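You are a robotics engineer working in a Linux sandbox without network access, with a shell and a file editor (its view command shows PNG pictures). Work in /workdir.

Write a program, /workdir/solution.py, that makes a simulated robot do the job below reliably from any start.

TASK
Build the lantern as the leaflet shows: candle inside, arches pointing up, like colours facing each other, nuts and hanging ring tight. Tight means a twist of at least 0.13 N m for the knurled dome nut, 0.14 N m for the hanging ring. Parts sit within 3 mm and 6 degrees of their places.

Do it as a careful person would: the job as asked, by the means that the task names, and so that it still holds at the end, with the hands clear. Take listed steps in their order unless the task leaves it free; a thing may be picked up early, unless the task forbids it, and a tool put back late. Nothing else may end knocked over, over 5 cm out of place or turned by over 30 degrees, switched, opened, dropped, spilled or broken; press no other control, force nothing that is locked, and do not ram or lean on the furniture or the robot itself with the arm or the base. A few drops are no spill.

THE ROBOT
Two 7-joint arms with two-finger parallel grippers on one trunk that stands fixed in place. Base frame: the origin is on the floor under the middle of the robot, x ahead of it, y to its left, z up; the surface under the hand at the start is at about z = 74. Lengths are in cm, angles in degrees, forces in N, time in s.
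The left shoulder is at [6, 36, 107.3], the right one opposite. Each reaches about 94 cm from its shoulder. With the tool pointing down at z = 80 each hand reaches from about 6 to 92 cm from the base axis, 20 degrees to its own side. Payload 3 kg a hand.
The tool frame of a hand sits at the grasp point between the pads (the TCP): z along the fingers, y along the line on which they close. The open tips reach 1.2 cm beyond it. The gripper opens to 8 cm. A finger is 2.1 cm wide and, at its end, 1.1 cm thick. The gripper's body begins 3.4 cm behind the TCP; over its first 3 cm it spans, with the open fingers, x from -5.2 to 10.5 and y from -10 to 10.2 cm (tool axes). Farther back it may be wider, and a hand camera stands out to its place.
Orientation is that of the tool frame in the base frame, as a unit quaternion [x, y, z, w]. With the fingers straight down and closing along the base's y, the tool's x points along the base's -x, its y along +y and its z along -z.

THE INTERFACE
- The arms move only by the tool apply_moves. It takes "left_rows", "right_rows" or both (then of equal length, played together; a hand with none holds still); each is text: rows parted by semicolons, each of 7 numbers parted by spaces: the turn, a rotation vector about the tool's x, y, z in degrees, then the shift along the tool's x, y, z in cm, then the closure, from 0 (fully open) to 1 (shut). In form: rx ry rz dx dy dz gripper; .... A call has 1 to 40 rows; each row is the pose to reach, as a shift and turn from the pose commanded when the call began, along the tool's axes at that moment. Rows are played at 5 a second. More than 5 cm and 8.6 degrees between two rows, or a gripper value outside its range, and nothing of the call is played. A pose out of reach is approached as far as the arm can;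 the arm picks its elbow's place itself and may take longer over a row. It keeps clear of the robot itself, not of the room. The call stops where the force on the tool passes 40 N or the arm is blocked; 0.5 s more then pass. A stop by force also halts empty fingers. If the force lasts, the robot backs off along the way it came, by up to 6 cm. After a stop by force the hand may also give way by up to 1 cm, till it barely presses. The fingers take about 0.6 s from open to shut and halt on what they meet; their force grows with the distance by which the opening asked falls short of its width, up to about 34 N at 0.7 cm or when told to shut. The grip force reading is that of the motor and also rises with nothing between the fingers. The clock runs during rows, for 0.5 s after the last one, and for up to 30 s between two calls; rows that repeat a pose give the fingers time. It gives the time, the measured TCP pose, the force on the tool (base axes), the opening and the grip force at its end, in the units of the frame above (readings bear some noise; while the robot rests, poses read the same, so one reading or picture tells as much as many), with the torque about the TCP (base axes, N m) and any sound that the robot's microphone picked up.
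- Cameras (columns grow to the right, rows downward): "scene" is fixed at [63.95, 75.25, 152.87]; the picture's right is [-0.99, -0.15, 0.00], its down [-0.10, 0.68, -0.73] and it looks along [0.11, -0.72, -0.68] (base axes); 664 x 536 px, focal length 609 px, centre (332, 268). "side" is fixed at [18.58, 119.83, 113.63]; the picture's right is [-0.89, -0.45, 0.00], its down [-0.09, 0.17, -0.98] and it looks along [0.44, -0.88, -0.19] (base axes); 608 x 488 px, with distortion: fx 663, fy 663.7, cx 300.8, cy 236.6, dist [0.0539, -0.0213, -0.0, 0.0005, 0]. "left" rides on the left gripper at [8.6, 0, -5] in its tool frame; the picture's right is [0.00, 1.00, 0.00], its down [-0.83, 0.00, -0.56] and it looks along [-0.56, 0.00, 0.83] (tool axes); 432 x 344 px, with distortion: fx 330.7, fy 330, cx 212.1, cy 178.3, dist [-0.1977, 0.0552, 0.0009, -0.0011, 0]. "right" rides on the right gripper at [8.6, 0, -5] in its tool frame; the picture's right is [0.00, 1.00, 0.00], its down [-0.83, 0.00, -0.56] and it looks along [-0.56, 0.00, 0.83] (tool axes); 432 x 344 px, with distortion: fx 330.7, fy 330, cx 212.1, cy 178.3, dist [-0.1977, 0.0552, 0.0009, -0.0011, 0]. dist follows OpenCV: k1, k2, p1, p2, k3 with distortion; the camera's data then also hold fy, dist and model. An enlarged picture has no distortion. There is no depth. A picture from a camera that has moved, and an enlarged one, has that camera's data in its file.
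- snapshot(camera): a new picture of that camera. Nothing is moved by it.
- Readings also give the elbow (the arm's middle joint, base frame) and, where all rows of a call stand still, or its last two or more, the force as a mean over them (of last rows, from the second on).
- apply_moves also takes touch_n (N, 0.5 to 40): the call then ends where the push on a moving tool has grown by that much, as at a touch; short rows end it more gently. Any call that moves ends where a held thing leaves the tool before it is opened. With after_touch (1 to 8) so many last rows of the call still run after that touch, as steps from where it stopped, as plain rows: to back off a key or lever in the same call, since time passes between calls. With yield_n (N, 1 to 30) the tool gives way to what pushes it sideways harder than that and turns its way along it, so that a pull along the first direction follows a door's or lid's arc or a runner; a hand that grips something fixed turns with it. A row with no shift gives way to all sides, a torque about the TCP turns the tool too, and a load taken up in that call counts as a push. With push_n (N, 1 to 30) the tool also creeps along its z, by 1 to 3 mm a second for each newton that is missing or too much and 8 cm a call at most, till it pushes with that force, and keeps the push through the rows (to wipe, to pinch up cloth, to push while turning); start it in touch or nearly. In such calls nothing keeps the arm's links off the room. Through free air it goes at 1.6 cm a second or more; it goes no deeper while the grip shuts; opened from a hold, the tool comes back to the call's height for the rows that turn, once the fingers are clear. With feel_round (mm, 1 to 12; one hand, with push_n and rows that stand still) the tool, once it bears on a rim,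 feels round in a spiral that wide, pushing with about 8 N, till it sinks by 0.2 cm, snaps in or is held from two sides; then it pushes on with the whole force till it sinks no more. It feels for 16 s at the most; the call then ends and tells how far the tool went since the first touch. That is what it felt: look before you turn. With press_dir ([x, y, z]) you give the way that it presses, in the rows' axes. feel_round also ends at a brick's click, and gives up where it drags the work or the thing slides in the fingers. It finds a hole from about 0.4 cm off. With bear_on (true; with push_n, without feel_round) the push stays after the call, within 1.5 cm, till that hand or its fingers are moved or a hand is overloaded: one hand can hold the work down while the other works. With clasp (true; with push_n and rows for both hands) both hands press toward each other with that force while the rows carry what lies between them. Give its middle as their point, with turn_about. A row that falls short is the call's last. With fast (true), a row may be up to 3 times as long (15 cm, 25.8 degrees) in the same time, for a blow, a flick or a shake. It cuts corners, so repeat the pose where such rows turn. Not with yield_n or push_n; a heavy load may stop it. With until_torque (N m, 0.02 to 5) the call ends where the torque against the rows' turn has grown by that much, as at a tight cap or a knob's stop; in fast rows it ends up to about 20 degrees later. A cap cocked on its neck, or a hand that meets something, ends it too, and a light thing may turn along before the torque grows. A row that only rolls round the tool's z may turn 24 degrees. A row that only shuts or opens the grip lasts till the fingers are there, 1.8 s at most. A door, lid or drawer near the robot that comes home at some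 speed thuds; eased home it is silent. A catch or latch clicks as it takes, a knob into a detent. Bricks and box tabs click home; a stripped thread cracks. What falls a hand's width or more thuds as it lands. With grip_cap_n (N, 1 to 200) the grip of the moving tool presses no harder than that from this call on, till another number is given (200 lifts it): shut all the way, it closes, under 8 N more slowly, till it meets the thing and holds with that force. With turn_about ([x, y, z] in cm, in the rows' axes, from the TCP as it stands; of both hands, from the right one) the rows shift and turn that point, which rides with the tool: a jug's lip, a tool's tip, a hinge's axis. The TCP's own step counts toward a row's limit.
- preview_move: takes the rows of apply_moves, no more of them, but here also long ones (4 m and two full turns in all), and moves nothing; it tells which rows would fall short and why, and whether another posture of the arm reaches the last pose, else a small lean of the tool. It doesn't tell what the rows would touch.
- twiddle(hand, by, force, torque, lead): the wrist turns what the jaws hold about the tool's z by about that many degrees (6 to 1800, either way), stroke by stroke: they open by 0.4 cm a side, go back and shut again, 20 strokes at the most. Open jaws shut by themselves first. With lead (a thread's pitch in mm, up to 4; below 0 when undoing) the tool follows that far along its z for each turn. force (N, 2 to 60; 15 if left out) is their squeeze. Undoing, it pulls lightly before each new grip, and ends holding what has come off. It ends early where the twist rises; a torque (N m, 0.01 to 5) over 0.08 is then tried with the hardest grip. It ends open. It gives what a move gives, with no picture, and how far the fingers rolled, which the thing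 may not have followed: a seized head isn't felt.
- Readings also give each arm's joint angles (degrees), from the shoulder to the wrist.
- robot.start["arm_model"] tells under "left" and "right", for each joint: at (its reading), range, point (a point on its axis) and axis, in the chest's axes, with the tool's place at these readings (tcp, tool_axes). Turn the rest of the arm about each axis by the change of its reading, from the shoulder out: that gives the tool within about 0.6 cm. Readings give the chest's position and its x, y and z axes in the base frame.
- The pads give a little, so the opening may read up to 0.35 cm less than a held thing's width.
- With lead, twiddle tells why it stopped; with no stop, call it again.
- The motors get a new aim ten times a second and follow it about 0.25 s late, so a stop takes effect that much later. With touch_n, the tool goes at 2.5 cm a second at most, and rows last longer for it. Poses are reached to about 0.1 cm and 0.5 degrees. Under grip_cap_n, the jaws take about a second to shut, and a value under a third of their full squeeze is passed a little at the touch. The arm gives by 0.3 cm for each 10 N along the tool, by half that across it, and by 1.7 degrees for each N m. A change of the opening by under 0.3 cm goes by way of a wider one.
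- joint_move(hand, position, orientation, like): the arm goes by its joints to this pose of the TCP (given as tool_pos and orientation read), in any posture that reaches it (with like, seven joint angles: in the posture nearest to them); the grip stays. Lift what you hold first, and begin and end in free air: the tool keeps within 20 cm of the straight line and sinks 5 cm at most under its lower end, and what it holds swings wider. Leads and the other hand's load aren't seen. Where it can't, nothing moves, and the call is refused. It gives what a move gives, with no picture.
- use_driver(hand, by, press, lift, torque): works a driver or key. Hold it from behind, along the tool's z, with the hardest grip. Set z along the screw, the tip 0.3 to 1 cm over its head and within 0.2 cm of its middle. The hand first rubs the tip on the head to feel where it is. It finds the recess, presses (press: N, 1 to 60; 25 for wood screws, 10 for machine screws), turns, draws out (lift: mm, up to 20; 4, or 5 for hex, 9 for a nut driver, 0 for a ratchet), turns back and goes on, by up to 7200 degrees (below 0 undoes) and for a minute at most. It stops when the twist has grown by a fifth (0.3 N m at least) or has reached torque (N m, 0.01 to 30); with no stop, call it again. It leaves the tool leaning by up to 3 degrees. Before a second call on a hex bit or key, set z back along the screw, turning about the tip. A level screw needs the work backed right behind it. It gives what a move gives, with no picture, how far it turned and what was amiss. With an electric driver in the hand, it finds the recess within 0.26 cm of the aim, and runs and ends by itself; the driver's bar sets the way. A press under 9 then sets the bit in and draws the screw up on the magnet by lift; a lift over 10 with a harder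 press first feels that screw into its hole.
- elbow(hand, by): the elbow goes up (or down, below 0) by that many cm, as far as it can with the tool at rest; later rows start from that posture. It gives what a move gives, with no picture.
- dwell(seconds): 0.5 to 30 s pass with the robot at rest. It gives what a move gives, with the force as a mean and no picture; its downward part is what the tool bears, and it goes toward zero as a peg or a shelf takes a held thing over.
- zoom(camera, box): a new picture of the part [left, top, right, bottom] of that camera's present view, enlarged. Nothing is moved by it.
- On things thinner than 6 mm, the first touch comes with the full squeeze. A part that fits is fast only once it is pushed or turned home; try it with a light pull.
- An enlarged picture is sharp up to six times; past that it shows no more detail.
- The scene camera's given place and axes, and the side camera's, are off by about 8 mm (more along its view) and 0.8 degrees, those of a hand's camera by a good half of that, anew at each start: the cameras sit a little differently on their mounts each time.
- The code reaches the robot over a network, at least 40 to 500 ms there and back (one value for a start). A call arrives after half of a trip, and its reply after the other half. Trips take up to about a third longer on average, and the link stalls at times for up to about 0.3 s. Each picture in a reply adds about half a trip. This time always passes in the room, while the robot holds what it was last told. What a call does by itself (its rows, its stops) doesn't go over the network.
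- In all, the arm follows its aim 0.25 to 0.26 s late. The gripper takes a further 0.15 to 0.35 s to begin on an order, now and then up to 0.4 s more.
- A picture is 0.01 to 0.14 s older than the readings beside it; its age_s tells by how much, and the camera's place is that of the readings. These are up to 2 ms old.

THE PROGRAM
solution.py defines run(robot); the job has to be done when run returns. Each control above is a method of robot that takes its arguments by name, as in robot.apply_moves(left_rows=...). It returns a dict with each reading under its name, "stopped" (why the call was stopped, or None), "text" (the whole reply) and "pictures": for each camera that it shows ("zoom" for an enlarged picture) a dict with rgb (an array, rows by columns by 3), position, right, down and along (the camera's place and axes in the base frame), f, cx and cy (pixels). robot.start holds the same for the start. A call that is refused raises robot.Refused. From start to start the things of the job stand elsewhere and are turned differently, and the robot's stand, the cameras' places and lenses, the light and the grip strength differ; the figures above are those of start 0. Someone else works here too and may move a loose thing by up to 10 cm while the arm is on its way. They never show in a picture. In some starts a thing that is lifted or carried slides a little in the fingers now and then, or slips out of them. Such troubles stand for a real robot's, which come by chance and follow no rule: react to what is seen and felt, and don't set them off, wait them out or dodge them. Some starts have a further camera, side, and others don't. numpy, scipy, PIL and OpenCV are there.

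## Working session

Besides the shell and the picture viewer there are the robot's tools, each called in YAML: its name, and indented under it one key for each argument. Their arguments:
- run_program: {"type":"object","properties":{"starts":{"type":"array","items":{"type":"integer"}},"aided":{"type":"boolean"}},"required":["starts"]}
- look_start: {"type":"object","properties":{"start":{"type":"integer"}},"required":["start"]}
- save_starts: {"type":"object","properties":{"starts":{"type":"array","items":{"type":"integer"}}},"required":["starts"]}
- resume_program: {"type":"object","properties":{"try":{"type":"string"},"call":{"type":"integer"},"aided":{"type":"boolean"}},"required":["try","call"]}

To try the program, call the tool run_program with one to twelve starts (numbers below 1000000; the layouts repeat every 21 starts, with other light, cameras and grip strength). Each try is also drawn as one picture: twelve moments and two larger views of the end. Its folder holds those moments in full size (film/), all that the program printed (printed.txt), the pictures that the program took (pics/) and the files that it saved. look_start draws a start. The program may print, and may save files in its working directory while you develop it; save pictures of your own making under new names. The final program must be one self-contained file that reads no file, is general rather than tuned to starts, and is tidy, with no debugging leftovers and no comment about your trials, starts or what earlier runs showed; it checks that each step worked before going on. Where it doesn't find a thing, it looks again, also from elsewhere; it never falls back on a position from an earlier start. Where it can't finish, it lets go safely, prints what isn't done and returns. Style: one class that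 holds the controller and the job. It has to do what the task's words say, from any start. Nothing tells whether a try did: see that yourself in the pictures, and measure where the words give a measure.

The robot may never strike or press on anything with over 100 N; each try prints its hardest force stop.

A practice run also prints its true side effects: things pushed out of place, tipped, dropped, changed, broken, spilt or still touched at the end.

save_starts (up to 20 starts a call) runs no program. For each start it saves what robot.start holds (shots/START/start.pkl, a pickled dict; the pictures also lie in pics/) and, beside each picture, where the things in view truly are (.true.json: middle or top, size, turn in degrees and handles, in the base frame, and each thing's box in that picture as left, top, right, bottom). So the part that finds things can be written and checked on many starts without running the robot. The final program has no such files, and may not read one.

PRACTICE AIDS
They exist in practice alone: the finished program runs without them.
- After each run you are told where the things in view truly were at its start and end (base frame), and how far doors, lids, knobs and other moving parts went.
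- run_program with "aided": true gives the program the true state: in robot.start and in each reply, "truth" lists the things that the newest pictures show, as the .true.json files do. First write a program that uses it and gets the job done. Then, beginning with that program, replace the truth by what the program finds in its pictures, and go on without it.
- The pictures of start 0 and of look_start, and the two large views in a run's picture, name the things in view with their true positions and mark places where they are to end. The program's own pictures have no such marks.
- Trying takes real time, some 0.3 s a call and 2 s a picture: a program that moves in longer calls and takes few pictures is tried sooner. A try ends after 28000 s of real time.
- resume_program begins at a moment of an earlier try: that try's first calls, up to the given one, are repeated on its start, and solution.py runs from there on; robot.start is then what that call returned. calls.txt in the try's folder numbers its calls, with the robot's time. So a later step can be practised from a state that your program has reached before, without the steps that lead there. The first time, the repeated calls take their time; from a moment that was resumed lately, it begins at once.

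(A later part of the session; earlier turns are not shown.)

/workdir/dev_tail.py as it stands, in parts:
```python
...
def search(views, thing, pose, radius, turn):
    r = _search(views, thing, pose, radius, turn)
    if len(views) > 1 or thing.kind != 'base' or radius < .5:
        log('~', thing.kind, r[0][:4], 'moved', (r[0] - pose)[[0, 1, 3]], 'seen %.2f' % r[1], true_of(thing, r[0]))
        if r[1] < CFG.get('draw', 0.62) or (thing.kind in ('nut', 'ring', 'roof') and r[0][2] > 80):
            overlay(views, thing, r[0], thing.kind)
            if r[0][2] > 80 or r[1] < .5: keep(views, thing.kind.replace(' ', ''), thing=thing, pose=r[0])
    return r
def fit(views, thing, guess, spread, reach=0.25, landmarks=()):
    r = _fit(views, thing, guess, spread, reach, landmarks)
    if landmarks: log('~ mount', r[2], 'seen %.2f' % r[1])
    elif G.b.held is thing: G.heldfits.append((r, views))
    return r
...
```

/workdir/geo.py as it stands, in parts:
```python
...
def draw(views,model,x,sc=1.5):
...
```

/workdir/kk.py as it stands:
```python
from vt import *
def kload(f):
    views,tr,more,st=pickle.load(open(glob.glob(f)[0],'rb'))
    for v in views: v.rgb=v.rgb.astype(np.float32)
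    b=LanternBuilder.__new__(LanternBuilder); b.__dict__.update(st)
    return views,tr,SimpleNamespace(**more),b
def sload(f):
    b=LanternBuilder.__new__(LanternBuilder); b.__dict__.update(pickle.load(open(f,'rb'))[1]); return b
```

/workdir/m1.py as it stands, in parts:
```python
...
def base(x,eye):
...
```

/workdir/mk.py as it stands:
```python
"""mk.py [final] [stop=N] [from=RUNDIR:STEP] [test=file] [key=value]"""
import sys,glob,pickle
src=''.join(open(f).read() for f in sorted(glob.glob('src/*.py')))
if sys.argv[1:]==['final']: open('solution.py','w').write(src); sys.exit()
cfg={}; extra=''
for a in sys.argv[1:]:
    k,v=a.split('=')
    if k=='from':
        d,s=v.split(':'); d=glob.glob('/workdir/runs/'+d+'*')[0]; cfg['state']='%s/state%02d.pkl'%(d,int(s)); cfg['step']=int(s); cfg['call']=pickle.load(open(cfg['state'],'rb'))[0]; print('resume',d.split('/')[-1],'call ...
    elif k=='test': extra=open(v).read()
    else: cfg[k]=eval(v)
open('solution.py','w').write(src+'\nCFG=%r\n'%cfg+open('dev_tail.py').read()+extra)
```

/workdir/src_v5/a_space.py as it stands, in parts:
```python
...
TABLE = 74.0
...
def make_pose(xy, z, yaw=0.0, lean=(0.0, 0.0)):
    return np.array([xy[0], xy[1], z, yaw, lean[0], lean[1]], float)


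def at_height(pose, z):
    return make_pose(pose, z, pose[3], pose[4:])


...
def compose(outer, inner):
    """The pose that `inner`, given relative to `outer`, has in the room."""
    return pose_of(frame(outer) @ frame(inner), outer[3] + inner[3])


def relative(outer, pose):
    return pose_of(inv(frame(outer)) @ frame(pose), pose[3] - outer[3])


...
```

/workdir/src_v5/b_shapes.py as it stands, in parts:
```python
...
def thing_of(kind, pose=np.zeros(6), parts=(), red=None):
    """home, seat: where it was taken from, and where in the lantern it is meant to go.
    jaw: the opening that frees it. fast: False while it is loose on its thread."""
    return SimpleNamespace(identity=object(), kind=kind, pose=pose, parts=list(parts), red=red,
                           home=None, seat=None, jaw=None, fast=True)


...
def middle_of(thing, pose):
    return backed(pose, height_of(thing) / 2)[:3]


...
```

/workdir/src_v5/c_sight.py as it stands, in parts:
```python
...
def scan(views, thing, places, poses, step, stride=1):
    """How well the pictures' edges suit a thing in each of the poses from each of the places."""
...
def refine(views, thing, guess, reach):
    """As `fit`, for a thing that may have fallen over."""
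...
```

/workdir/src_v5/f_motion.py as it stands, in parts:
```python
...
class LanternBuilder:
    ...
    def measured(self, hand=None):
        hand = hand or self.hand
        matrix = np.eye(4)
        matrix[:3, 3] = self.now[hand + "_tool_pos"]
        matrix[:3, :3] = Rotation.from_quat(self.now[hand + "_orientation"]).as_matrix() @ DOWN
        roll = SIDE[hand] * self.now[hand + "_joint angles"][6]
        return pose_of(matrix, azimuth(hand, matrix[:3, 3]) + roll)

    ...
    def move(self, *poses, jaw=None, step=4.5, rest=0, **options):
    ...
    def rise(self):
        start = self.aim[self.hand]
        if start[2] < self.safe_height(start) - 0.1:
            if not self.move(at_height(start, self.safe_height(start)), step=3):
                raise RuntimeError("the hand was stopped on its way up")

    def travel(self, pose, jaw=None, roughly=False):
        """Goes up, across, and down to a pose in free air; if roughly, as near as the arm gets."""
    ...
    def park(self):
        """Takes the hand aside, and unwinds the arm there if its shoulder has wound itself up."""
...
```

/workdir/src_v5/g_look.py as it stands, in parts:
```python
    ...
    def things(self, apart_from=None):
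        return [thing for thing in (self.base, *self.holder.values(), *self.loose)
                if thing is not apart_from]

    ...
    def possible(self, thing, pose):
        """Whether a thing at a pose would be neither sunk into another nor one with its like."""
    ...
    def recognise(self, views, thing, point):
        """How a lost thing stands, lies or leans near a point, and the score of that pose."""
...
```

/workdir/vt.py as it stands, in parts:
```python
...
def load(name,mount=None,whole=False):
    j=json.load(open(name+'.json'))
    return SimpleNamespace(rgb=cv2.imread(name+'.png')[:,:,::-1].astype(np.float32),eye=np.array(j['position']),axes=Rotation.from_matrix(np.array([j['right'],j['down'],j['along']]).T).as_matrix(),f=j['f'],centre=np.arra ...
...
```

View /workdir/runs/030_start12/film.png

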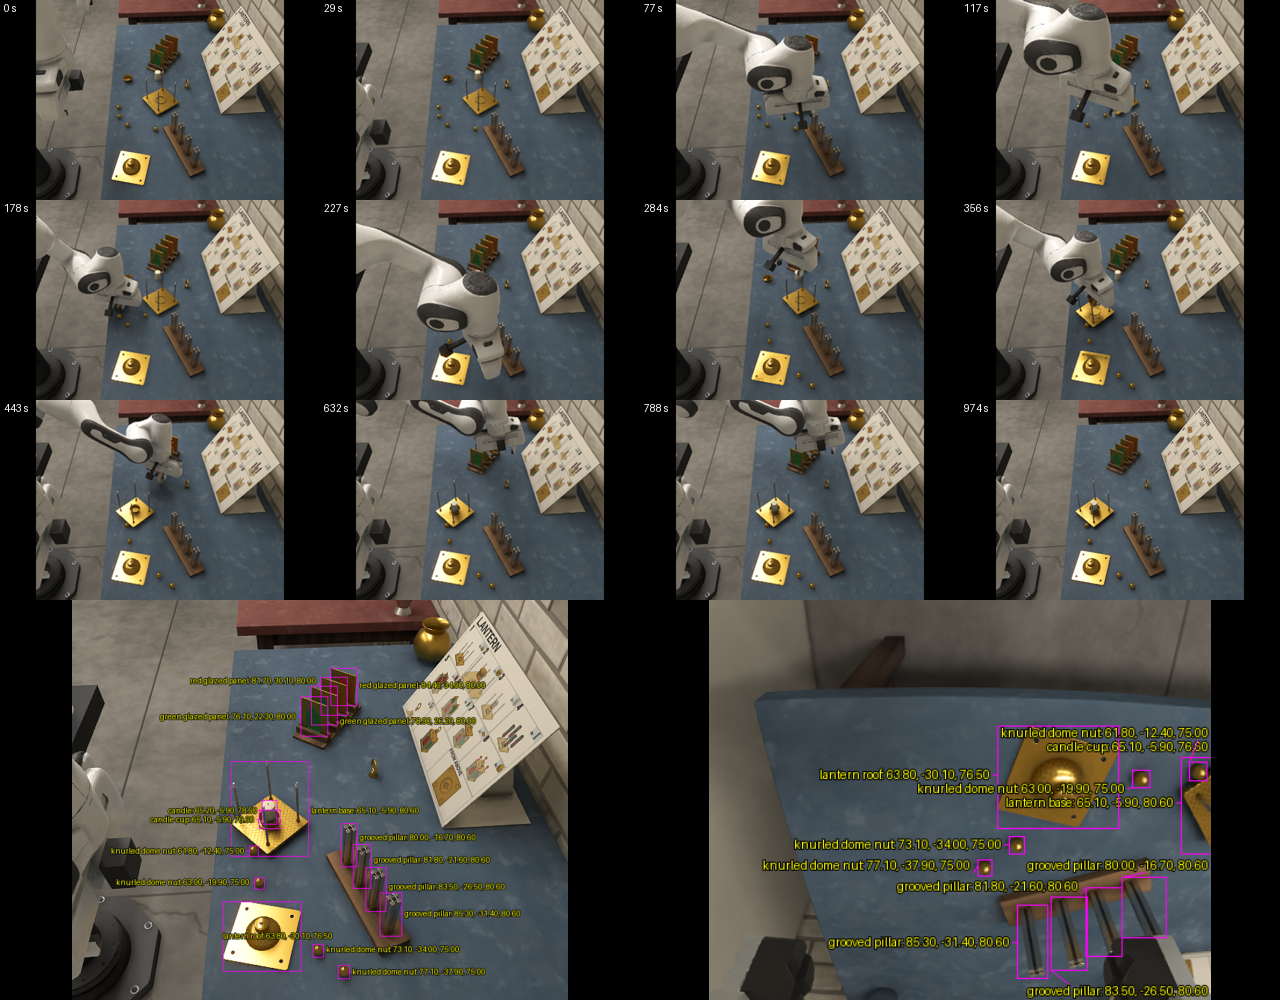

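```bash
cd /workdir && grep -vE "^ *[0-9]+ +[0-9]+ +(turn)" runs/030_start13/log.txt | cut -c1-200 | sed -n '/step 8 done/,$p' | sed 's/stopped in row \([0-9]*\).*/STOP \1/' | head -110
```

```text
 370  820  == step 8 done True cpu 2
 370  820  fit_panel r True
 375  832      ~ base [65.71  1.91 74.01 10.23] moved [ 0.03  0.02 -0.05] seen 0.89 true d=[ 0.09 -0.01] z=74.0 dyaw=-0 tilt=0
 375  832      ~ pillar [60.84  5.27 75.62  9.68] moved [ 0.    0.   -0.32] seen 0.96 true d=[ 0.06 -0.07] z=75.6 dyaw=0 tilt=0
 375  832      ~ pillar [62.33 -2.94 75.62 10.8 ] moved [-0.01  0.    0.12] seen 0.95 true d=[ 0.07 -0.06] z=75.6 dyaw=0 tilt=0
 375  832      ~ pillar [69.09  6.78 75.61  9.63] moved [-0.01  0.   -0.35] seen 0.92 true d=[ 0.01 -0.08] z=75.6 dyaw=0 tilt=0
 375  832      ~ pillar [70.59 -1.45 75.59 10.22] moved [ 0.01  0.   -0.3 ] seen 0.92 true d=[ 0.01 -0.05] z=75.6 dyaw=-0 tilt=0
 377  836      ~ panel rack [82.21 31.92 74.   24.48] moved [ 0.01  0.12 -1.25] seen 0.80 
 377  836      ~ panel [85.21 25.42 74.8  24.37] moved [ 0.02  0.05 -0.11] seen 1.00 true d=[ 0.09 -0.12] z=74.8 dyaw=1 tilt=0
 377  836      ~ panel [83.23 29.77 74.8  24.29] moved [ 0.02  0.04 -0.19] seen 0.83 true d=[ 0.07 -0.07] z=74.8 dyaw=1 tilt=0
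 377  836      ~ panel [81.22 34.11 74.8  24.41] moved [ 0.    0.01 -0.08] seen 0.86 true d=[ 0.08 -0.01] z=74.8 dyaw=1 tilt=0
 377  836      ~ panel [79.23 38.46 74.8  24.57] moved [ 0.   -0.01  0.09] seen 1.00 true d=[ 0.07 -0.06] z=74.8 dyaw=0 tilt=0
 377  836      holder [False, False, True, True]
 377  836      grip l panel view
 388  852       gripped True [81.27 34.13 83.8  24.82  0.09  0.14] w 0.25 26.1 offset [ 0.  0. -9.  0. -0. -0.]
 391  857     ~ held panel [-0.07  0.   -8.96  0.   -0.13 -0.01] moved [ 0.01  0.    0.04  0.01 -0.01] seen 0.68 true d=[-0.01  0.01] z=88.9 dyaw=0 tilt=0
 398  865     hover tool [ 61.59   1.11  84.56 -79.74   0.04  -0.13] foot miss [ 0.09  0.02 11.03] [0.21 0.07]
 401  876    . l [61.55  1.16 84.58] F [0.0, -0.7, 0.1] T -0.01 w 0.25 {'touch_n': 3.5} STOP 8
 403  878     let go panel [ 61.58   1.22  75.62 -79.86   0.21   0.07]
 407  883      ~ base [65.71  1.9  73.99 10.18] moved [-0.01 -0.02 -0.04] seen 0.89 true d=[0.09 0.  ] z=74.0 dyaw=-0 tilt=0
 407  883      ~ pillar [60.82  5.28 75.61 10.02] moved [-0.01  0.03  0.38] seen 0.94 true d=[0.08 0.02] z=75.6 dyaw=-0 tilt=0
 407  883      ~ pillar [62.32 -2.97 75.6  10.76] moved [ 0.   -0.01  0.01] seen 0.95 true d=[ 0.08 -0.03] z=75.6 dyaw=0 tilt=0
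 407  883      ~ pillar [69.11  6.76 75.6   9.35] moved [ 0.02 -0.   -0.23] seen 0.91 true d=[-0.01 -0.06] z=75.6 dyaw=1 tilt=0
 407  883      ~ pillar [70.61 -1.48 75.57 10.04] moved [ 0.03 -0.   -0.14] seen 0.98 true d=[-0.01 -0.02] z=75.6 dyaw=-0 tilt=0
 407  883     ~ panel [ 61.55   1.25  75.61 280.08] moved [-0.02  0.09 -0.1 ] seen 0.93 true d=[ 0.05 -0.05] z=75.6 dyaw=-0 tilt=0
 407  883  == step 9 done True cpu 4
 407  883  fit_panel l True
 409  888      ~ panel rack [82.23 31.94 74.   24.63] moved [0.03 0.02 0.15] seen 0.77 
 409  888      ~ panel [85.16 25.42 74.8  24.56] moved [-0.07  0.03 -0.07] seen 0.97 true d=[ 0.14 -0.12] z=74.8 dyaw=0 tilt=0
 409  888      ~ panel [83.21 29.77 74.8  24.18] moved [-0.02  0.01 -0.45] seen 0.94 true d=[ 0.09 -0.07] z=74.8 dyaw=1 tilt=0
 409  888      ~ panel [79.08 37.81 74.8  24.85] moved [-0.16 -0.68  0.22] seen 0.81 true d=[0.22 0.59] z=74.8 dyaw=0 tilt=0
 409  888      holder [False, False, True]
 409  888      grip l panel view
 423  906       gripped True [79.06 37.85 83.79 24.6  -0.43  0.37] w 0.26 25.9 offset [ 0. -0. -9.  0. -0. -0.]
 426  912     ~ held panel [ 0.06  0.01 -9.27 -0.    0.2  -0.01] moved [ 0.02  0.01 -0.28 -0.03 -0.01] seen 0.77 true d=[ 0.09 -0.41] z=88.3 dyaw=-0 tilt=1
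 433  919     hover tool [ 69.85   2.66  84.87 -79.65  -0.02   0.2 ] foot miss [-0.   -0.02 11.01] [-0.25  0.18]
 434  921    . l [69.93  2.64 95.64] F [-0.4, -0.2, 0.0] T 0.02 w 0.25 {'touch_n': 2.5} STOP 5
 434  921    feel_way_in l
 435  938     . l [69.71  2.73 94.35] F [1.8, -1.8, 3.2] T 0.12 w 0.25 {'push_n': 5, 'feel_round': 3} the left tool went since the first touch: [-0.21, 0.03, -1.24]
 436  939    . l [69.69  2.65 93.83] F [1.6, -0.7, -0.4] T -0.01 w 0.25 {'touch_n': 7} STOP 4
 436  939    !! slide_in the panel does not go in
 437  940  fit_panel l True
 441  946     ~ base [66.09  1.78 74.    7.82] moved [ 0.38 -0.11 -2.36] seen 0.87 true d=[ 0.01 -0.08] z=74.0 dyaw=0 tilt=0
 441  946     ~ pillar [61.37  5.37 75.61  7.89] moved [0.02 0.   0.23] seen 0.93 true d=[ 0.03 -0.07] z=75.6 dyaw=0 tilt=0
 441  946     ~ pillar [62.52 -2.94 75.6   7.88] moved [ 0.01  0.   -0.52] seen 0.95 true d=[-0.02 -0.06] z=75.6 dyaw=0 tilt=0
 441  946     ~ pillar [69.66  6.51 75.61  4.21] moved [-0.03  0.   -2.79] seen 0.86 true d=[ 0.04 -0.01] z=75.6 dyaw=-0 tilt=0
 441  946     ~ pillar [70.82 -1.81 75.59 11.13] moved [-0.03 -0.02  3.45] seen 0.96 true d=[-0.02  0.01] z=75.6 dyaw=-0 tilt=0
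 443  951     ~ held panel [ 0.06  0.01 -9.18 -0.    0.14 -0.01] moved [ 0.    0.    0.09 -0.07  0.  ] seen 0.85 true d=[ 0.02 -0.49] z=88.7 dyaw=-0 tilt=1
 450  958     hover tool [ 70.23   2.39  84.78 -82.04  -0.01   0.14] foot miss [-0.04 -0.01 11.  ] [-0.31 -0.16]
 451  960    . l [70.26  2.42 95.48] F [0.0, 0.6, 0.3] T -0.01 w 0.25 {'touch_n': 2.5} STOP 6
 451  960    feel_way_in l
 452  972     . l [70.36  2.65 94.89] F [-0.3, -0.6, -0.6] T 0.05 w 0.25 {'push_n': 5, 'feel_round': 3} the left tool went since the first touch: [0.1, 0.2, -0.56] STOP 3
 452  972    !! slide_in the panel does not go in
 453  973  fit_panel l True
 457  978     ~ base [66.48  1.69 74.03  5.66] moved [ 0.39 -0.09 -2.16] seen 0.89 true d=[ 0.02 -0.09] z=74.0 dyaw=0 tilt=0
 457  978     ~ pillar [61.89  5.45 75.64  5.75] moved [-0.   -0.01  0.02] seen 0.92 true d=[ 0.01 -0.05] z=75.6 dyaw=0 tilt=0
 457  978     ~ pillar [62.74 -2.88 75.62  5.56] moved [ 0.01  0.01 -0.16] seen 0.94 true d=[ 0.06 -0.02] z=75.6 dyaw=0 tilt=0
 457  978     ~ pillar [70.22  6.27 75.64  2.28] moved [ 0.   -0.01  0.24] seen 0.88 true d=[ 0.08 -0.07] z=75.6 dyaw=1 tilt=0
 457  978     ~ pillar [71.08 -2.06 75.62  8.58] moved [ 0.01  0.01 -0.38] seen 0.97 true d=[ 0.02 -0.04] z=75.6 dyaw=0 tilt=0
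 459  983     ~ held panel [ 0.08  0.01 -9.21 -0.    0.14 -0.03] moved [ 0.02  0.01 -0.03  0.01 -0.02] seen 0.79 true d=[ 0.07 -0.51] z=88.6 dyaw=0 tilt=1
 461  986     . l [70.58  2.16 96.61] F [0.5, -0.7, 0.6] T 0.01 w 0.25 {'touch_n': 4} STOP 2
 461  986     !! hover the panel met something on its way down
 462  987  fit_panel l True
 466  992     ~ base [66.49  1.68 74.01  5.66] moved [ 0.01 -0.01 -0.  ] seen 0.92 true d=[ 0.01 -0.08] z=74.0 dyaw=0 tilt=0
 466  992     ~ pillar [61.91  5.44 75.62  5.58] moved [ 0.01  0.01 -0.17] seen 0.94 true d=[-0.01 -0.04] z=75.6 dyaw=0 tilt=0
 466  992     ~ pillar [62.76 -2.91 75.6   5.53] moved [ 0.01 -0.01 -0.02] seen 0.95 true d=[0.04 0.01] z=75.6 dyaw=0 tilt=0
 466  992     ~ pillar [70.23  6.26 75.61  2.68] moved [-0.    0.01  0.4 ] seen 0.88 true d=[ 0.07 -0.06] z=75.6 dyaw=0 tilt=0
 466  992     ~ pillar [71.09 -2.09 75.59  8.97] moved [ 0.   -0.01  0.39] seen 0.95 true d=[ 0.01 -0.01] z=75.6 dyaw=0 tilt=0
 468  997     ~ held panel [ 0.08  0.02 -9.22 -0.    0.1  -0.04] moved [-0.    0.   -0.01 -0.04 -0.01] seen 0.77 true d=[ 0.04 -0.5 ] z=88.6 dyaw=0 tilt=1
 470 1000     . l [70.73  2.18 96.62] F [0.3, -0.4, -0.6] T 0.01 w 0.25 {'touch_n': 4} STOP 2
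 470 1000     !! hover the panel met something on its way down
 471 1000  fit_panel l True
 475 1006     ~ base [66.46  1.69 74.03  5.65] moved [-0.03  0.01 -0.01] seen 0.89 true d=[ 0.04 -0.09] z=74.0 dyaw=0 tilt=0
 475 1006     ~ pillar [61.88  5.44 75.64  5.91] moved [-0.   -0.01  0.34] seen 0.96 true d=[ 0.02 -0.04] z=75.6 dyaw=0 tilt=0
 475 1006     ~ pillar [62.74 -2.88 75.62  5.47] moved [ 0.01  0.01 -0.05] seen 0.95 true d=[ 0.06 -0.02] z=75.6 dyaw=1 tilt=0
 475 1006     ~ pillar [70.22  6.26 75.64  2.44] moved [ 0.02 -0.01 -0.23] seen 0.88 true d=[ 0.08 -0.06] z=75.6 dyaw=1 tilt=0
 475 1006     ~ pillar [71.07 -2.07 75.61  8.07] moved [ 0.01  0.01 -0.89] seen 0.95 true d=[ 0.03 -0.03] z=75.6 dyaw=1 tilt=0
 477 1010     ~ held panel [ 0.07  0.02 -9.23 -0.    0.04 -0.04] moved [-0.01  0.   -0.01 -0.06 -0.  ] seen 0.73 true d=[ 0.02 -0.5 ] z=88.6 dyaw=0 tilt=1
 479 1013     . l [70.69  2.12 96.6 ] F [0.2, -0.3, -0.6] T -0.02 w 0.25 {'touch_n': 4} STOP 2
 479 1013     !! hover the panel met something on its way down
 480 1014  fit_panel l True
 484 1019     ~ base [66.45  1.66 74.    5.62] moved [-0.01 -0.03 -0.03] seen 0.90 true d=[ 0.05 -0.06] z=74.0 dyaw=0 tilt=0
 484 1019     ~ pillar [61.89  5.42 75.6   5.81] moved [ 0.01  0.   -0.06] seen 0.97 true d=[ 0.01 -0.02] z=75.6 dyaw=0 tilt=0
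 484 1019     ~ pillar [62.73 -2.92 75.59  5.55] moved [ 0.   -0.01  0.11] seen 0.95 true d=[0.07 0.02] z=75.6 dyaw=0 tilt=0
 484 1019     ~ pillar [70.23  6.25 75.59  2.45] moved [0.01 0.01 0.03] seen 0.88 true d=[ 0.07 -0.05] z=75.6 dyaw=1 tilt=0
 484 1019     ~ pillar [71.09 -2.11 75.57  8.4 ] moved [ 0.02 -0.01  0.36] seen 0.98 true d=[0.01 0.01] z=75.6 dyaw=1 tilt=0
 486 1024     ~ held panel [ 0.09  0.02 -9.23 -0.    0.07 -0.04] moved [ 0.02  0.   -0.01  0.03  0.  ] seen 0.79 true d=[ 0.01 -0.55] z=88.7 dyaw=0 tilt=2
 488 1026     . l [70.48  2.13 96.57] F [-0.6, -0.2, -1.3] T 0.02 w 0.25 {'touch_n': 4} STOP 2
 488 1026     !! hover the panel met something on its way down
 489 1027  fit_panel l True
 493 1033     ~ base [66.46  1.67 74.02  5.61] moved [ 0.01  0.01 -0.01] seen 0.88 true d=[ 0.04 -0.07] z=74.0 dyaw=0 tilt=0
 493 1033     ~ pillar [61.89  5.43 75.64  5.77] moved [-0.   -0.   -0.04] seen 0.96 true d=[ 0.01 -0.03] z=75.6 dyaw=0 tilt=0
 493 1033     ~ pillar [62.74 -2.9  75.61  5.54] moved [ 0.01  0.01 -0.  ] seen 0.93 true d=[0.06 0.  ] z=75.6 dyaw=0 tilt=0
 493 1033     ~ pillar [70.23  6.25 75.62  2.34] moved [-0.   -0.01 -0.1 ] seen 0.88 true d=[ 0.07 -0.05] z=75.6 dyaw=1 tilt=0
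 493 1033     ~ pillar [71.09 -2.09 75.6   8.25] moved [-0.    0.01 -0.14] seen 0.96 true d=[ 0.01 -0.01] z=75.6 dyaw=1 tilt=0
 495 1038     ~ held panel [ 0.09  0.02 -9.24 -0.    0.06 -0.03] moved [ 0.    0.   -0.01 -0.01  0.01] seen 0.70 true d=[ 0.06 -0.51] z=88.4 dyaw=-0 tilt=2
 497 1040     . l [70.58  2.26 96.57] F [0.0, 0.4, -0.4] T -0.01 w 0.25 {'touch_n': 4} STOP 2
 497 1040     !! hover the panel met something on its way down
 498 1041  fit_panel l True
 502 1046     ~ base [66.44  1.68 74.04  5.61] moved [-0.01  0.01  0.  ] seen 0.92 true d=[ 0.06 -0.08] z=74.0 dyaw=0 tilt=0
 502 1046     ~ pillar [61.89  5.43 75.65  5.5 ] moved [ 0.01 -0.   -0.27] seen 0.95 true d=[ 0.01 -0.03] z=75.6 dyaw=0 tilt=0
 502 1046     ~ pillar [62.73 -2.89 75.65  5.53] moved [ 0.    0.01 -0.02] seen 0.97 true d=[ 0.07 -0.01] z=75.6 dyaw=0 tilt=0
 502 1046     ~ pillar [70.22  6.26 75.64  2.54] moved [-0.  -0.   0.2] seen 0.94 true d=[ 0.08 -0.06] z=75.6 dyaw=0 tilt=0
 502 1046     ~ pillar [71.07 -2.08 75.62  8.2 ] moved [-0.01 -0.   -0.05] seen 0.98 true d=[ 0.03 -0.02] z=75.6 dyaw=1 tilt=0
 504 1051     ~ held panel [ 0.09  0.02 -9.25 -0.    0.03 -0.02] moved [-0.    0.   -0.01 -0.03  0.  ] seen 0.70 true d=[ 0.01 -0.56] z=88.7 dyaw=0 tilt=1
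 506 1054     . l [70.72  2.07 96.6 ] F [0.4, -0.2, 0.2] T 0.03 w 0.25 {'touch_n': 4} STOP 2
 506 1054     !! hover the panel met something on its way down
 507 1054  fit_panel l True
 511 1060     ~ base [66.45  1.67 74.03  5.62] moved [ 0.01 -0.01  0.01] seen 0.90 true d=[ 0.05 -0.07] z=74.0 dyaw=0 tilt=0
 511 1060     ~ pillar [61.9   5.43 75.63  5.42] moved [ 0.    0.01 -0.1 ] seen 0.97 true d=[ 0.   -0.03] z=75.6 dyaw=1 tilt=0
```

```bash
cd /workdir && grep -vE "^ *[0-9]+ +[0-9]+ +(turn)" runs/030_start19/log.txt | cut -c1-250 | sed -n '/step 4 done/,$p' | sed 's/stopped in row \([0-9]*\).*/STOP \1/' | head -40; ls runs/030_start19 runs/030_start13 | grep -E "^[ok]"
```

```text
 290  598  == step 4 done True cpu 27
 290  598  fit_pillar r
 294  604      ~ pillar board [ 81.86 -19.54  73.98  74.9 ] moved [ 0.06 -0.14  1.31] seen 0.99 
 294  604      ~ pillar [ 79.82 -27.07  75.39  74.89] moved [-0.01 -0.   -0.01] seen 1.00 true d=[-0.02 -0.03] z=75.4 dyaw=0 tilt=0
 294  604      ~ pillar [ 81.17 -22.06  75.4   75.01] moved [-0.01 -0.01  0.11] seen 1.00 true d=[ 0.03 -0.04] z=75.4 dyaw=-0 tilt=0
 294  604      ~ pillar [ 82.53 -17.04  75.4   75.09] moved [-0.   -0.01  0.19] seen 1.00 true d=[0.07 0.04] z=75.4 dyaw=-0 tilt=0
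 294  604      ~ pillar [ 83.88 -12.02  75.4   75.2 ] moved [-0.01 -0.02  0.3 ] seen 0.96 true d=[0.02 0.02] z=75.4 dyaw=-0 tilt=0
 294  604      holder [False, False, False, False]
 294  604      grip r pillar view
 308  623       gripped True [ 83.91 -12.02  85.19 -14.82  13.55  -3.62] w 1.76 42.2 offset [ -2.37  -0.    -9.51  90.   -14.    -0.  ]
 311  628     ~ held pillar [ -2.41  -0.    -9.59  90.   -14.06  -0.01] moved [ 0.02 -0.   -0.1  -0.04 -0.01] seen 0.62 true d=[ 0.03 -0.03] z=88.9 dyaw=-1 tilt=0
 318  635     hover tool [61.22 -4.02 85.49  1.92 14.06  0.48] foot miss [-0.03  0.08 12.19] [-0.17  0.02]
 321  647    . r [61.17 -4.   85.38] F [0.9, 0.6, 0.1] T -0.01 w 1.76 {'touch_n': 3.5} STOP 9
 323  649     let go pillar [61.2  -4.02 75.49 91.61  0.19 -0.09]
 327  655      ~ base [65.57 -8.11 74.    1.95] moved [ 0.02 -0.03  0.02] seen 0.93 true d=[0.03 0.01] z=74.0 dyaw=0 tilt=0
 327  655      ~ pillar [61.22 -4.06 75.61  1.46] moved [-0.01 -0.   -0.49] seen 0.98 true d=[-0.02  0.06] z=75.6 dyaw=-0 tilt=0
 327  655     ~ pillar [61.23 -4.06 75.61  1.43] moved [ 0.    0.   -0.02] seen 0.98 true d=[-0.03  0.06] z=75.6 dyaw=-0 tilt=0
 327  655  == step 5 done True cpu 3
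 327  655  fit_pillar r
 331  662      ~ pillar board [ 81.85 -19.52  74.    74.97] moved [-0.01  0.02  0.06] seen 0.99 
 331  662      ~ pillar [ 79.82 -27.06  75.42  74.95] moved [-0.01 -0.   -0.01] seen 1.00 true d=[-0.02 -0.04] z=75.4 dyaw=0 tilt=0
 331  662      ~ pillar [ 81.17 -22.04  75.41  74.85] moved [-0.01 -0.01 -0.11] seen 0.99 true d=[ 0.03 -0.06] z=75.4 dyaw=0 tilt=0
 331  662      ~ pillar [ 82.52 -17.03  75.42  75.07] moved [-0.01 -0.02  0.11] seen 0.98 true d=[0.08 0.03] z=75.4 dyaw=-0 tilt=0
 331  662      holder [False, False, False]
 331  662      grip r pillar view
 341  677       gripped True [ 79.87 -27.    85.15  74.79  -0.41  -0.03] w 1.77 41.9 offset [-0.   0.  -9.8  0.  -0.  -0. ]
 344  681     ~ held pillar [-0.04 -0.01 -9.82  0.    0.1   0.02] moved [ 0.   -0.01 -0.07 -0.04  0.02] seen 0.65 true d=[ 0.08 -0.06] z=89.0 dyaw=0 tilt=0
 351  689     hover tool [ 61.5  -12.39  85.42  91.95   0.02  -0.09] foot miss [-0.01  0.07 12.25] [-0.34 -0.07]
 354  700    . r [ 61.55 -12.36  85.34] F [-0.1, 0.7, 0.2] T 0.02 w 1.77 {'touch_n': 3.5} STOP 10
 356  703     let go pillar [ 61.5  -12.43  75.52  92.27  -0.34  -0.07]
 360  708      ~ base [65.57 -8.12 74.06  1.97] moved [ 0.   -0.01  0.02] seen 0.94 true d=[0.03 0.02] z=74.0 dyaw=0 tilt=0
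 360  708      ~ pillar [61.25 -4.08 75.65  1.25] moved [ 0.02 -0.01 -0.2 ] seen 0.96 true d=[-0.05 -0.02] z=75.6 dyaw=-0 tilt=0
 360  708      ~ pillar [ 61.55 -12.45  75.65   2.14] moved [0.02 0.01 0.17] seen 0.96 true d=[-0.05  0.05] z=75.6 dyaw=-0 tilt=0
 360  708     ~ pillar [ 61.55 -12.45  75.65   2.15] moved [ 0.   -0.    0.01] seen 0.96 true d=[-0.05  0.05] z=75.6 dyaw=-0 tilt=0
 360  708  == step 6 done True cpu 3
 360  708  fit_pillar r
 364  716      ~ pillar board [ 81.87 -19.51  73.96  75.12] moved [0.03 0.01 0.15] seen 0.94 
 364  716      ~ pillar [ 81.18 -22.04  75.4   75.04] moved [-0.02 -0.02 -0.08] seen 0.98 true d=[ 0.02 -0.06] z=75.4 dyaw=-0 tilt=0
 364  716      ~ pillar [ 82.54 -17.02  75.4   74.99] moved [-0.   -0.02 -0.13] seen 0.98 true d=[0.06 0.02] z=75.4 dyaw=0 tilt=0
 364  716      holder [False, False]
k0069_heldcup.pkl
k0195_huntnut.pkl
k0285_huntpillar.pkl
k0292_huntpillar.pkl
k0299_huntpillar.pkl
k0306_huntpillar.pkl
o0069_heldcup.jpg
o0195_huntnut.jpg
o0285_huntpillar.jpg
o0292_huntpillar.jpg
o0299_huntpillar.jpg
o0306_huntpillar.jpg
k0130_heldcup.pkl
k0414_huntpillar.pkl
o0130_heldcup.jpg
o0414_huntpillar.jpg
```

```bash
cd /workdir && grep -vE "^ *[0-9]+ +[0-9]+ +(turn)" runs/030_start19/log.txt | cut -c1-330 | sed -n '/step 7 done/,$p' | sed 's/stopped in row \([0-9]*\).*/STOP \1/' | head -22; ls runs/030_start13/pics | sed -n 1,400p | tr '\n' ' ' | cut -c1-1500; sed -n 405,412p runs/030_start13/calls.txt
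```

```text
 397  767  == step 7 done True cpu 3
 397  767  fit_pillar r
 401  775      ~ pillar board [ 81.89 -19.51  73.96  75.02] moved [ 0.02 -0.   -0.1 ] seen 0.90 
 401  775      ~ pillar [ 82.53 -17.02  75.41  74.92] moved [-0.03 -0.02 -0.1 ] seen 0.98 true d=[0.07 0.02] z=75.4 dyaw=0 tilt=0
 401  775      holder [False]
 401  775      grip r pillar view
 406  785       gripped True [ 82.58 -16.93  85.2   74.79   0.02   0.16] w 1.77 41.5 offset [-0.   0.  -9.8 -0.  -0.  -0. ]
 407  787       . r [ 82.55 -17.    98.69] F [0.2, -0.7, 0.8] T 0.01 w 0.01 {} STOP 5
 407  787       !! rise the pillar slipped out of the fingers
 408  788   hunt r pillar
 414  801    ~ recognised pillar [ 71.44 -12.97  76.4   75.95  90.97   2.58] seen 0.56 true d=[-4.7   0.72] z=75.6 dyaw=16 tilt=0 {'name': 'grooved pillar', 'centre': [80.4, -17.6, 81.3], 'size': [1.8, 1.8, 10.5], 'yaw': -118.0, 'tilt': 27, 'foot_top_z': [76.0, 86.5]}
 414  801  fit_pillar r
 414  801     relocate r pillar [65.54 -8.1  74.    1.97  0.    0.  ]
 414  801      slide r pillar
 414  801      !! relocate the pillar cannot be brought within easy reach
 414  801  fit_pillar r
 414  801     relocate r pillar [65.54 -8.1  74.    1.97  0.    0.  ]
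 414  801      slide r pillar
 414  801      !! relocate the pillar cannot be brought within easy reach
 414  801  fit_pillar r
 414  801     relocate r pillar [65.54 -8.1  74.    1.97  0.    0.  ]
 414  801      slide r pillar
000_left.json 000_left.png 000_right.json 000_right.png 000_scene.json 000_scene.png 000_side.json 000_side.png 005_zoom.json 005_zoom.png 008_zoom.json 008_zoom.png 010_zoom.json 010_zoom.png 013_zoom.json 013_zoom.png 015_zoom.json 015_zoom.png 021_zoom.json 021_zoom.png 023_zoom.json 023_zoom.png 026_zoom.json 026_zoom.png 028_zoom.json 028_zoom.png 031_zoom.json 031_zoom.png 034_zoom.json 034_zoom.png 036_zoom.json 036_zoom.png 057_zoom.json 057_zoom.png 060_zoom.json 060_zoom.png 064_zoom.json 064_zoom.png 066_zoom.json 066_zoom.png 069_zoom.json 069_zoom.png 071_zoom.json 071_zoom.png 086_zoom.json 086_zoom.png 095_zoom.json 095_zoom.png 104_zoom.json 104_zoom.png 107_zoom.json 107_zoom.png 109_zoom.json 109_zoom.png 112_zoom.json 112_zoom.png 137_zoom.json 137_zoom.png 140_zoom.json 140_zoom.png 153_zoom.json 153_zoom.png 160_zoom.json 160_zoom.png 171_zoom.json 171_zoom.png 173_zoom.json 173_zoom.png 176_zoom.json 176_zoom.png 178_zoom.json 178_zoom.png 202_zoom.json 202_zoom.png 205_zoom.json 205_zoom.png 223_zoom.json 223_zoom.png 225_zoom.json 225_zoom.png 228_zoom.json 228_zoom.png 230_zoom.json 230_zoom.png 232_zoom.json 232_zoom.png 235_zoom.json 235_zoom.png 237_zoom.json 237_zoom.png 253_zoom.json 253_zoom.png 265_zoom.json 265_zoom.png 267_zoom.json 267_zoom.png 269_zoom.json 269_zoom.png 271_zoom.json 271_zoom.png 284_zoom.json 284_zoom.png 299_zoom.json 299_zoom.png 301_zoom.json 301_zoom.png 303_zoom.json 303_zoom.png 305_zoom.json 305_zoom.png 320_zoom.js
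405 879.5 s zoom
406 883.0 s apply_moves
407 883.0 s zoom
408 887.9 s apply_moves
409 888.0 s zoom
410 892.0 s apply_moves
411 893.8 s apply_moves
412 894.8 s apply_moves
```

View /workdir/runs/030_start19/o0414_huntpillar.jpg

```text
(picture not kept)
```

```bash
cd /workdir && for d in runs/02[4-9]* runs/030*; do echo "$(basename $d): $(sort $d/printed.txt | uniq -c | sed 's/Trouble: the //; s/^ *//' | cut -c1-60 | tr '\n' ';')"; done | cut -c1-330; export OMP_NUM_THREADS=1; cat > t34.py <<'EOF'
from kk import *
b=sload('runs/030_start13/state09.pkl')
v=load('runs/030_start13/pics/409_zoom',b.mount['left'])
h=b.holder['panel']; h.pose,s=search([v],h,h.pose,2.4,8); h.pose=at_height(h.pose,TABLE)
ts=[]
for p in h.parts:
    e=compose(h.pose,p.pose); r=search([v],p,e,.5,3); print(e,r,relative(e,r[0])); ts.append(thing_of('panel',r[0]))
    print('  from expected',fit([v],p,e,[1,1,0,10,0,0],.2)[:2])
cv2.imwrite('v/r.png',np.hstack([draw(v,[],1.3),draw(v,ts,1.3)]))
EOF
python3 t34.py
```

```text
024_start0: 1 Not done: tighten a nut, tighten a nut, tighten the ring.;4 base is not to be found.;2 base is not where it was.;2 rows must be a list of 1 to 40 entries.;
024_start10: 1 Not done: tighten a nut, tighten a nut, tighten the ring.;3 base is not to be found.;2 base is not where it was.;1 hand was stopped on its way.;1 nut was not gripped.;2 rows must be a list of 1 to 40 entries.;
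024_start20: 1 Not done: fit a green panel, fit a green panel, put the ro;1 cup met something on its way down.;7 panel cannot be brought within easy reach.;1 panel slipped out of the fingers.;
024_start3: 1 Not done: fit a green panel, put the roof on, tighten a nu;2 Trouble: not all things are to be seen.;1 hand was stopped on its way.;7 panel cannot be brought within easy reach.;1 panel slipped out of the fingers.;
025_start0: 1 ;1                  ^^^^^^^^^^^^^^^^^^^^^^^^^^^^^^^^^^^^^^^^^;1                  {k: v for k, v in G.b.__dict__.items() if;1     pickle.dump(([SimpleNamespace(**dict(vars(v), fields={;1     ~~~~~~~~~~~^^^^^^^^^^^^^^^^^^^^^^^^^^^^^^^^^^^^^^^^^^^;1 "solution.py", line 2022, in keep;1 AttributeError: Can't get local o
025_start10: 1 ;1                  ^^^^^^^^^^^^^^^^^^^^^^^^^^^^^^^^^^^^^^^^^;1                  {k: v for k, v in G.b.__dict__.items() if;1     pickle.dump(([SimpleNamespace(**dict(vars(v), fields={;1     ~~~~~~~~~~~^^^^^^^^^^^^^^^^^^^^^^^^^^^^^^^^^^^^^^^^^^^;1 "solution.py", line 2022, in keep;1 AttributeError: Can't get local 
025_start20: 1 ;1                  ^^^^^^^^^^^^^^^^^^^^^^^^^^^^^^^^^^^^^^^^^;1                  {k: v for k, v in G.b.__dict__.items() if;1     pickle.dump(([SimpleNamespace(**dict(vars(v), fields={;1     ~~~~~~~~~~~^^^^^^^^^^^^^^^^^^^^^^^^^^^^^^^^^^^^^^^^^^^;1 "solution.py", line 2022, in keep;1 AttributeError: Can't get local 
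025_start7: 1 ;1                  ^^^^^^^^^^^^^^^^^^^^^^^^^^^^^^^^^^^^^^^^^;1                  {k: v for k, v in G.b.__dict__.items() if;1     pickle.dump(([SimpleNamespace(**dict(vars(v), fields={;1     ~~~~~~~~~~~^^^^^^^^^^^^^^^^^^^^^^^^^^^^^^^^^^^^^^^^^^^;1 "solution.py", line 2022, in keep;1 AttributeError: Can't get local o
026_start1: 1 The lantern is built.;
026_start14: 1 The lantern is built.;3 nut slipped out of the fingers.;1 panel is not in its place.;3 small parts cannot be laid out.;
026_start5: 1 The lantern is built.;2 panel is not in its place.;1 panel slipped out of the fingers.;
026_start9: 1 The lantern is built.;1 base is not where it was.;1 panel slipped out of the fingers.;1 ring does not find its thread.;
027_start21: 1 stage end t=55 calls 24;
027_start22: 1 stage end t=49 calls 24;
027_start23: 1 stage end t=57 calls 24;
027_start24: 1 stage end t=48 calls 24;
027_start25: 1 stage end t=54 calls 24;
027_start26: 1 stage end t=53 calls 24;
027_start27: 1 stage end t=57 calls 24;
027_start28: 1 stage end t=51 calls 24;
027_start29: 1 stage end t=50 calls 24;
027_start30: 1 stage end t=47 calls 24;
027_start31: 1 stage end t=49 calls 24;
027_start32: 1 stage end t=48 calls 24;
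028_start12: 16 Trouble the panel cannot be brought within easy reach;1 gym panel None 56 s;
028_start13: 1 ;1                                        ~~~~~~~~~~~^^;1                             ~~~~^^^;1              ~^^^^^^^^^^^^^^^;1     if 'test' in globals(): test(b);1     if b.held and b.held.kind != kind: b.set_aside();1     raise RuntimeError("there is no room to put the %s dow;1     try: r = f(self, *a, **k);1  
028_start15: 14 Trouble the pillar cannot be brought within easy reach;2 Trouble the pillar is not where it was;1 gym pillar None 142 s;
028_start16: 3 Trouble the ring cannot be brought within easy reach;1 Trouble the ring slipped out of the fingers;2 gym nut True 52 s;1 gym nut True 54 s;1 gym ring True 51 s;
028_start17: 8 Trouble the candle cannot be brought within easy reach;1 gym cup True 45 s;1 gym cup True 49 s;
028_start18: 16 Trouble the pillar cannot be brought within easy reach;1 gym pillar None 14 s;
028_start19: 1 Trouble the panel is not where it was;1 gym panel True 103 s;1 gym panel True 107 s;1 gym panel True 130 s;1 gym panel True 65 s;
028_start3: 8 Trouble the candle cannot be brought within easy reach;1 gym cup True 44 s;1 gym nut True 44 s;1 gym nut True 45 s;
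029_start15: 1 The lantern is built.;1 Trouble: a pillar is not in its rack.;1 candle was not gripped.;2 pillar was dropped for a test.;
029_start16: 1 The lantern is built.;3 nut slipped out of the fingers.;1 panel was dropped for a test.;1 ring was dropped for a test.;
029_start18: 1 Not done: tighten a nut, tighten the ring.;1 candle was dropped for a test.;10 nut cannot be brought within easy reach.;1 nut was dropped for a test.;1 pillar was dropped for a test.;
029_start3: 1 The lantern is built.;1 cup met something on its way down.;1 ring was dropped for a test.;
030_start12: 1 Not done: lay out the small parts, fit a pillar, fit a pil;1 nut was not gripped.;10 ring was not gripped.;
030_start13: 1 Not done: fit a red panel, fit a green panel, fit a green ;1 nut slipped out of the fingers.;2 panel does not go in.;8 panel met something on its way down.;1 pillar was dropped for a test.;
030_start18: 1 The lantern is built.;1 nut was dropped for a test.;1 ring was dropped for a test.;
030_start19: 1 Not done: fit a pillar, fit a red panel, fit a red panel, ;9 pillar cannot be brought within easy reach.;1 pillar slipped out of the fingers.;Traceback (most recent call last):
  File "/workdir/t34.py", line 3, in <module>
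    v=load('runs/030_start13/pics/409_zoom',b.mount['left'])
  File "/workdir/vt.py", line 5, in load
    j=json.load(open(name+'.json'))
                ~~~~^^^^^^^^^^^^^^
FileNotFoundError: [Errno 2] No such file or directory: 'runs/030_start13/pics/409_zoom.json'
```

```bash
cd /workdir && ls runs/030_start13/pics | grep json | tr '\n' ' ' | sed 's/_zoom.json//g' | cut -c250-900; grep -c zoom runs/030_start13/calls.txt; grep zoom runs/030_start13/calls.txt | awk '{printf "%s ",$1}' | cut -c200-800
```

```text
 301 303 305 320 322 324 328 330 332 336 338 340 344 346 348 351 353 355 357 367 382 384 386 388 401 413 415 418 420 422 437 451 453 455 473 487 489 491 503 505 507 512 515 517 522 524 526 531 533 535 540 542 544 549 552 554 559 561 563 568 570 572 
110
2 295 297 299 302 304 306 308 310 312 314 324 338 340 342 344 357 368 370 373 375 377 391 405 407 409 426 439 441 443 455 457 459 464 466 468 473 475 477 482 484 486 491 493 495 500 502 504 509 511 513 518 520 522 
```

```bash
cd /workdir && export OMP_NUM_THREADS=1 && sed -i 's/409_zoom/455_zoom/' t34.py && python3 t34.py
```

```text
[85.24 25.39 74.8  24.63 -0.   -0.  ] (array([85.16, 25.42, 74.8 , 24.56,  0.  ,  0.  ]), np.float64(0.9722222222222222)) [-0.05  0.06  0.   -0.07 -0.   -0.  ]
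  from expected (array([85.21, 25.45, 74.8 , 24.56, -0.  , -0.  ]), np.float64(1.0))
[83.23 29.75 74.8  24.63 -0.   -0.  ] (array([83.21, 29.77, 74.8 , 24.18,  0.  ,  0.  ]), np.float64(0.9444444444444444)) [-0.02  0.02  0.   -0.45 -0.   -0.  ]
  from expected (array([83.24, 29.78, 74.8 , 24.21, -0.  , -0.  ]), np.float64(0.9722222222222222))
[79.23 38.48 74.8  24.63 -0.   -0.  ] (array([79.08, 37.81, 74.8 , 24.85,  0.  ,  0.  ]), np.float64(0.8055555555555556)) [-0.42 -0.55  0.    0.22 -0.   -0.  ]
  from expected (array([79.24, 38.47, 74.8 , 24.69, -0.  , -0.  ]), np.float64(1.0))
```

View /workdir/v/r.png

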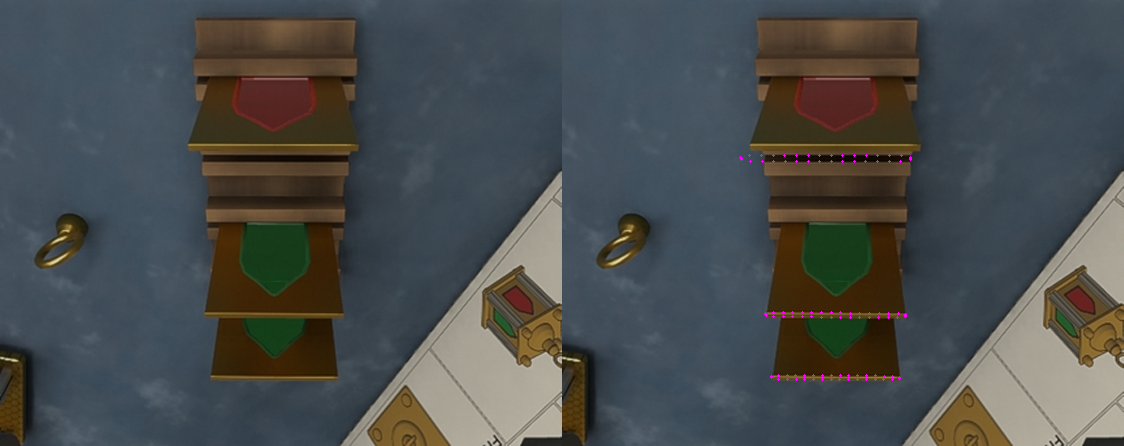

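```bash
cd /workdir && export OMP_NUM_THREADS=1 && cat > t_cand.py <<'EOF'
import vt,os
from kk import *
import multiprocessing as mp
NAMES = dict(base='lantern base', roof='roof', cup='cup', candle='candle', ring='ring', nut='nut', pillar='grooved', panel='glazed')
SEEN=[]
def weigh(views, thing, guess, reach):
    pose, seen = refine(views, thing, guess, reach)
    sc=[scan(views, thing, pose[None, :3], pose[None] * [0, 0, 0, 1, 1, 1], 0.06).item()]+[scan([v], thing, pose[None, :3], pose[None] * [0, 0, 0, 1, 1, 1], 0.06).item() for v in views]
    SEEN.append((pose,seen,sc,reach)); return pose,0.
vt.weigh=weigh
def one(f):
    views,tr,m,b=kload(f); t=m.thing
    for th in [t]+b.things()+b.base.parts:
        for k,v in dict(home=None,seat=None,fast=True).items():
            if not hasattr(th,k): setattr(th,k,v)
    SEEN.clear(); b.recognise(views,t,m.point)
    c=[x for x in tr if NAMES[t.kind] in x['name'] and (t.kind!='candle' or 'cup' not in x['name'])]
    return f,t.kind,[(p,s,sc,r,b.possible(t,p),min([norm(x['centre']-middle_of(t,p)) for x in c]+[99])) for p,s,sc,r in SEEN],m.pose
if __name__=='__main__':
    fs=[f for f in sorted(glob.glob('runs/*/k*hunt*.pkl')) if 'base' not in f and '025_' not in f and not ('030_start12' in f and 'ring' in f and '0231' not in f)]
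    out=[]
    with mp.Pool(2) as p:
        for s in p.imap(one,fs): out.append(s); pickle.dump(out,open('v/cand.pkl','wb'))
EOF
nohup python3 t_cand.py > v/cand.log 2>&1 &
cat > x_elbow.py <<'EOF'

def test(b):
    b.hand = 'left'; b.aim['left'] = b.measured(); b.jaw['left'] = 4.8
    def show(tag):
        print(tag, b.measured(), b.now['left_joint angles'], b.now['left_elbow'], b.now['text'][-200:].replace('\n', '|') if tag != 'start' else '')
        b.robot.snapshot(camera='scene')
    show('start'); pose = b.measured()
    pickle.dump(b.robot.start.get('arm_model'), open('arm.pkl', 'wb'))
    b.now.update(b.robot.elbow(hand='left', by=30)); show('up')
    b.move(at_height(pose, 77.3), step=.5, touch_n=4); show('down')
    b.rise()
    b.now.update(b.robot.elbow(hand='left', by=30)); show('up again')
    b.park(); show('parked')
    b.now.update(b.robot.elbow(hand='left', by=30)); show('parked up')
    b.travel(make_pose((60.1, -10.3), 98, 0)); show('across')
    b.now.update(b.robot.elbow(hand='left', by=30)); show('across up')
    b.travel(at_height(pose, 90)); show('over')
    b.move(at_height(pose, 80), step=.5, touch_n=4); show('near')
    b.rise(); b.park()
EOF
python3 mk.py from=030_start12:3 test=x_elbow.py; ls shots/12; python3 -c "
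import pickle; s=pickle.load(open('shots/12/start.pkl','rb')); print(s['arm_model']['left'])"
```

```text
resume 030_start12 call 215
pics
start.pkl
{'at': [5.56, -17.9, 7.16, 140.61, 2.61, 57.18, 10.96], 'range': [[-164.0, 164.0], [-99.0, 99.0], [-164.0, 164.0], [6.0, 174.0], [-164.0, 164.0], [-33.0, 179.0], [-209.0, 119.0]], 'point': [[6.0, 36.0, 0.0], [6.0, 36.0, 0.0], [-3.67, 36.94, 30.07], [3.99, 35.16, 32.59], [39.98, 27.81, 18.7], [39.98, 27.81, 18.7], [48.62, 26.13, 8.0]], 'axis': [[0.0, 0.0, -1.0], [0.0969, 0.9953, 0.0], [0.3059, -0.0298, -0.9516], [0.2142, 0.976, 0.0383], [-0.8251, 0.1598, 0.542], [0.1902, 0.9818, 0.0], [0.0, 0.0, 1.0]], 'slides': [False, False, False, False, False, False, False], 'tcp': [48.62, 26.13, -2.0], 'tool_axes': [[-1.0, 0.0, 0.0], [0.0, 1.0, 0.0], [0.0, 0.0, -1.0]]}
```

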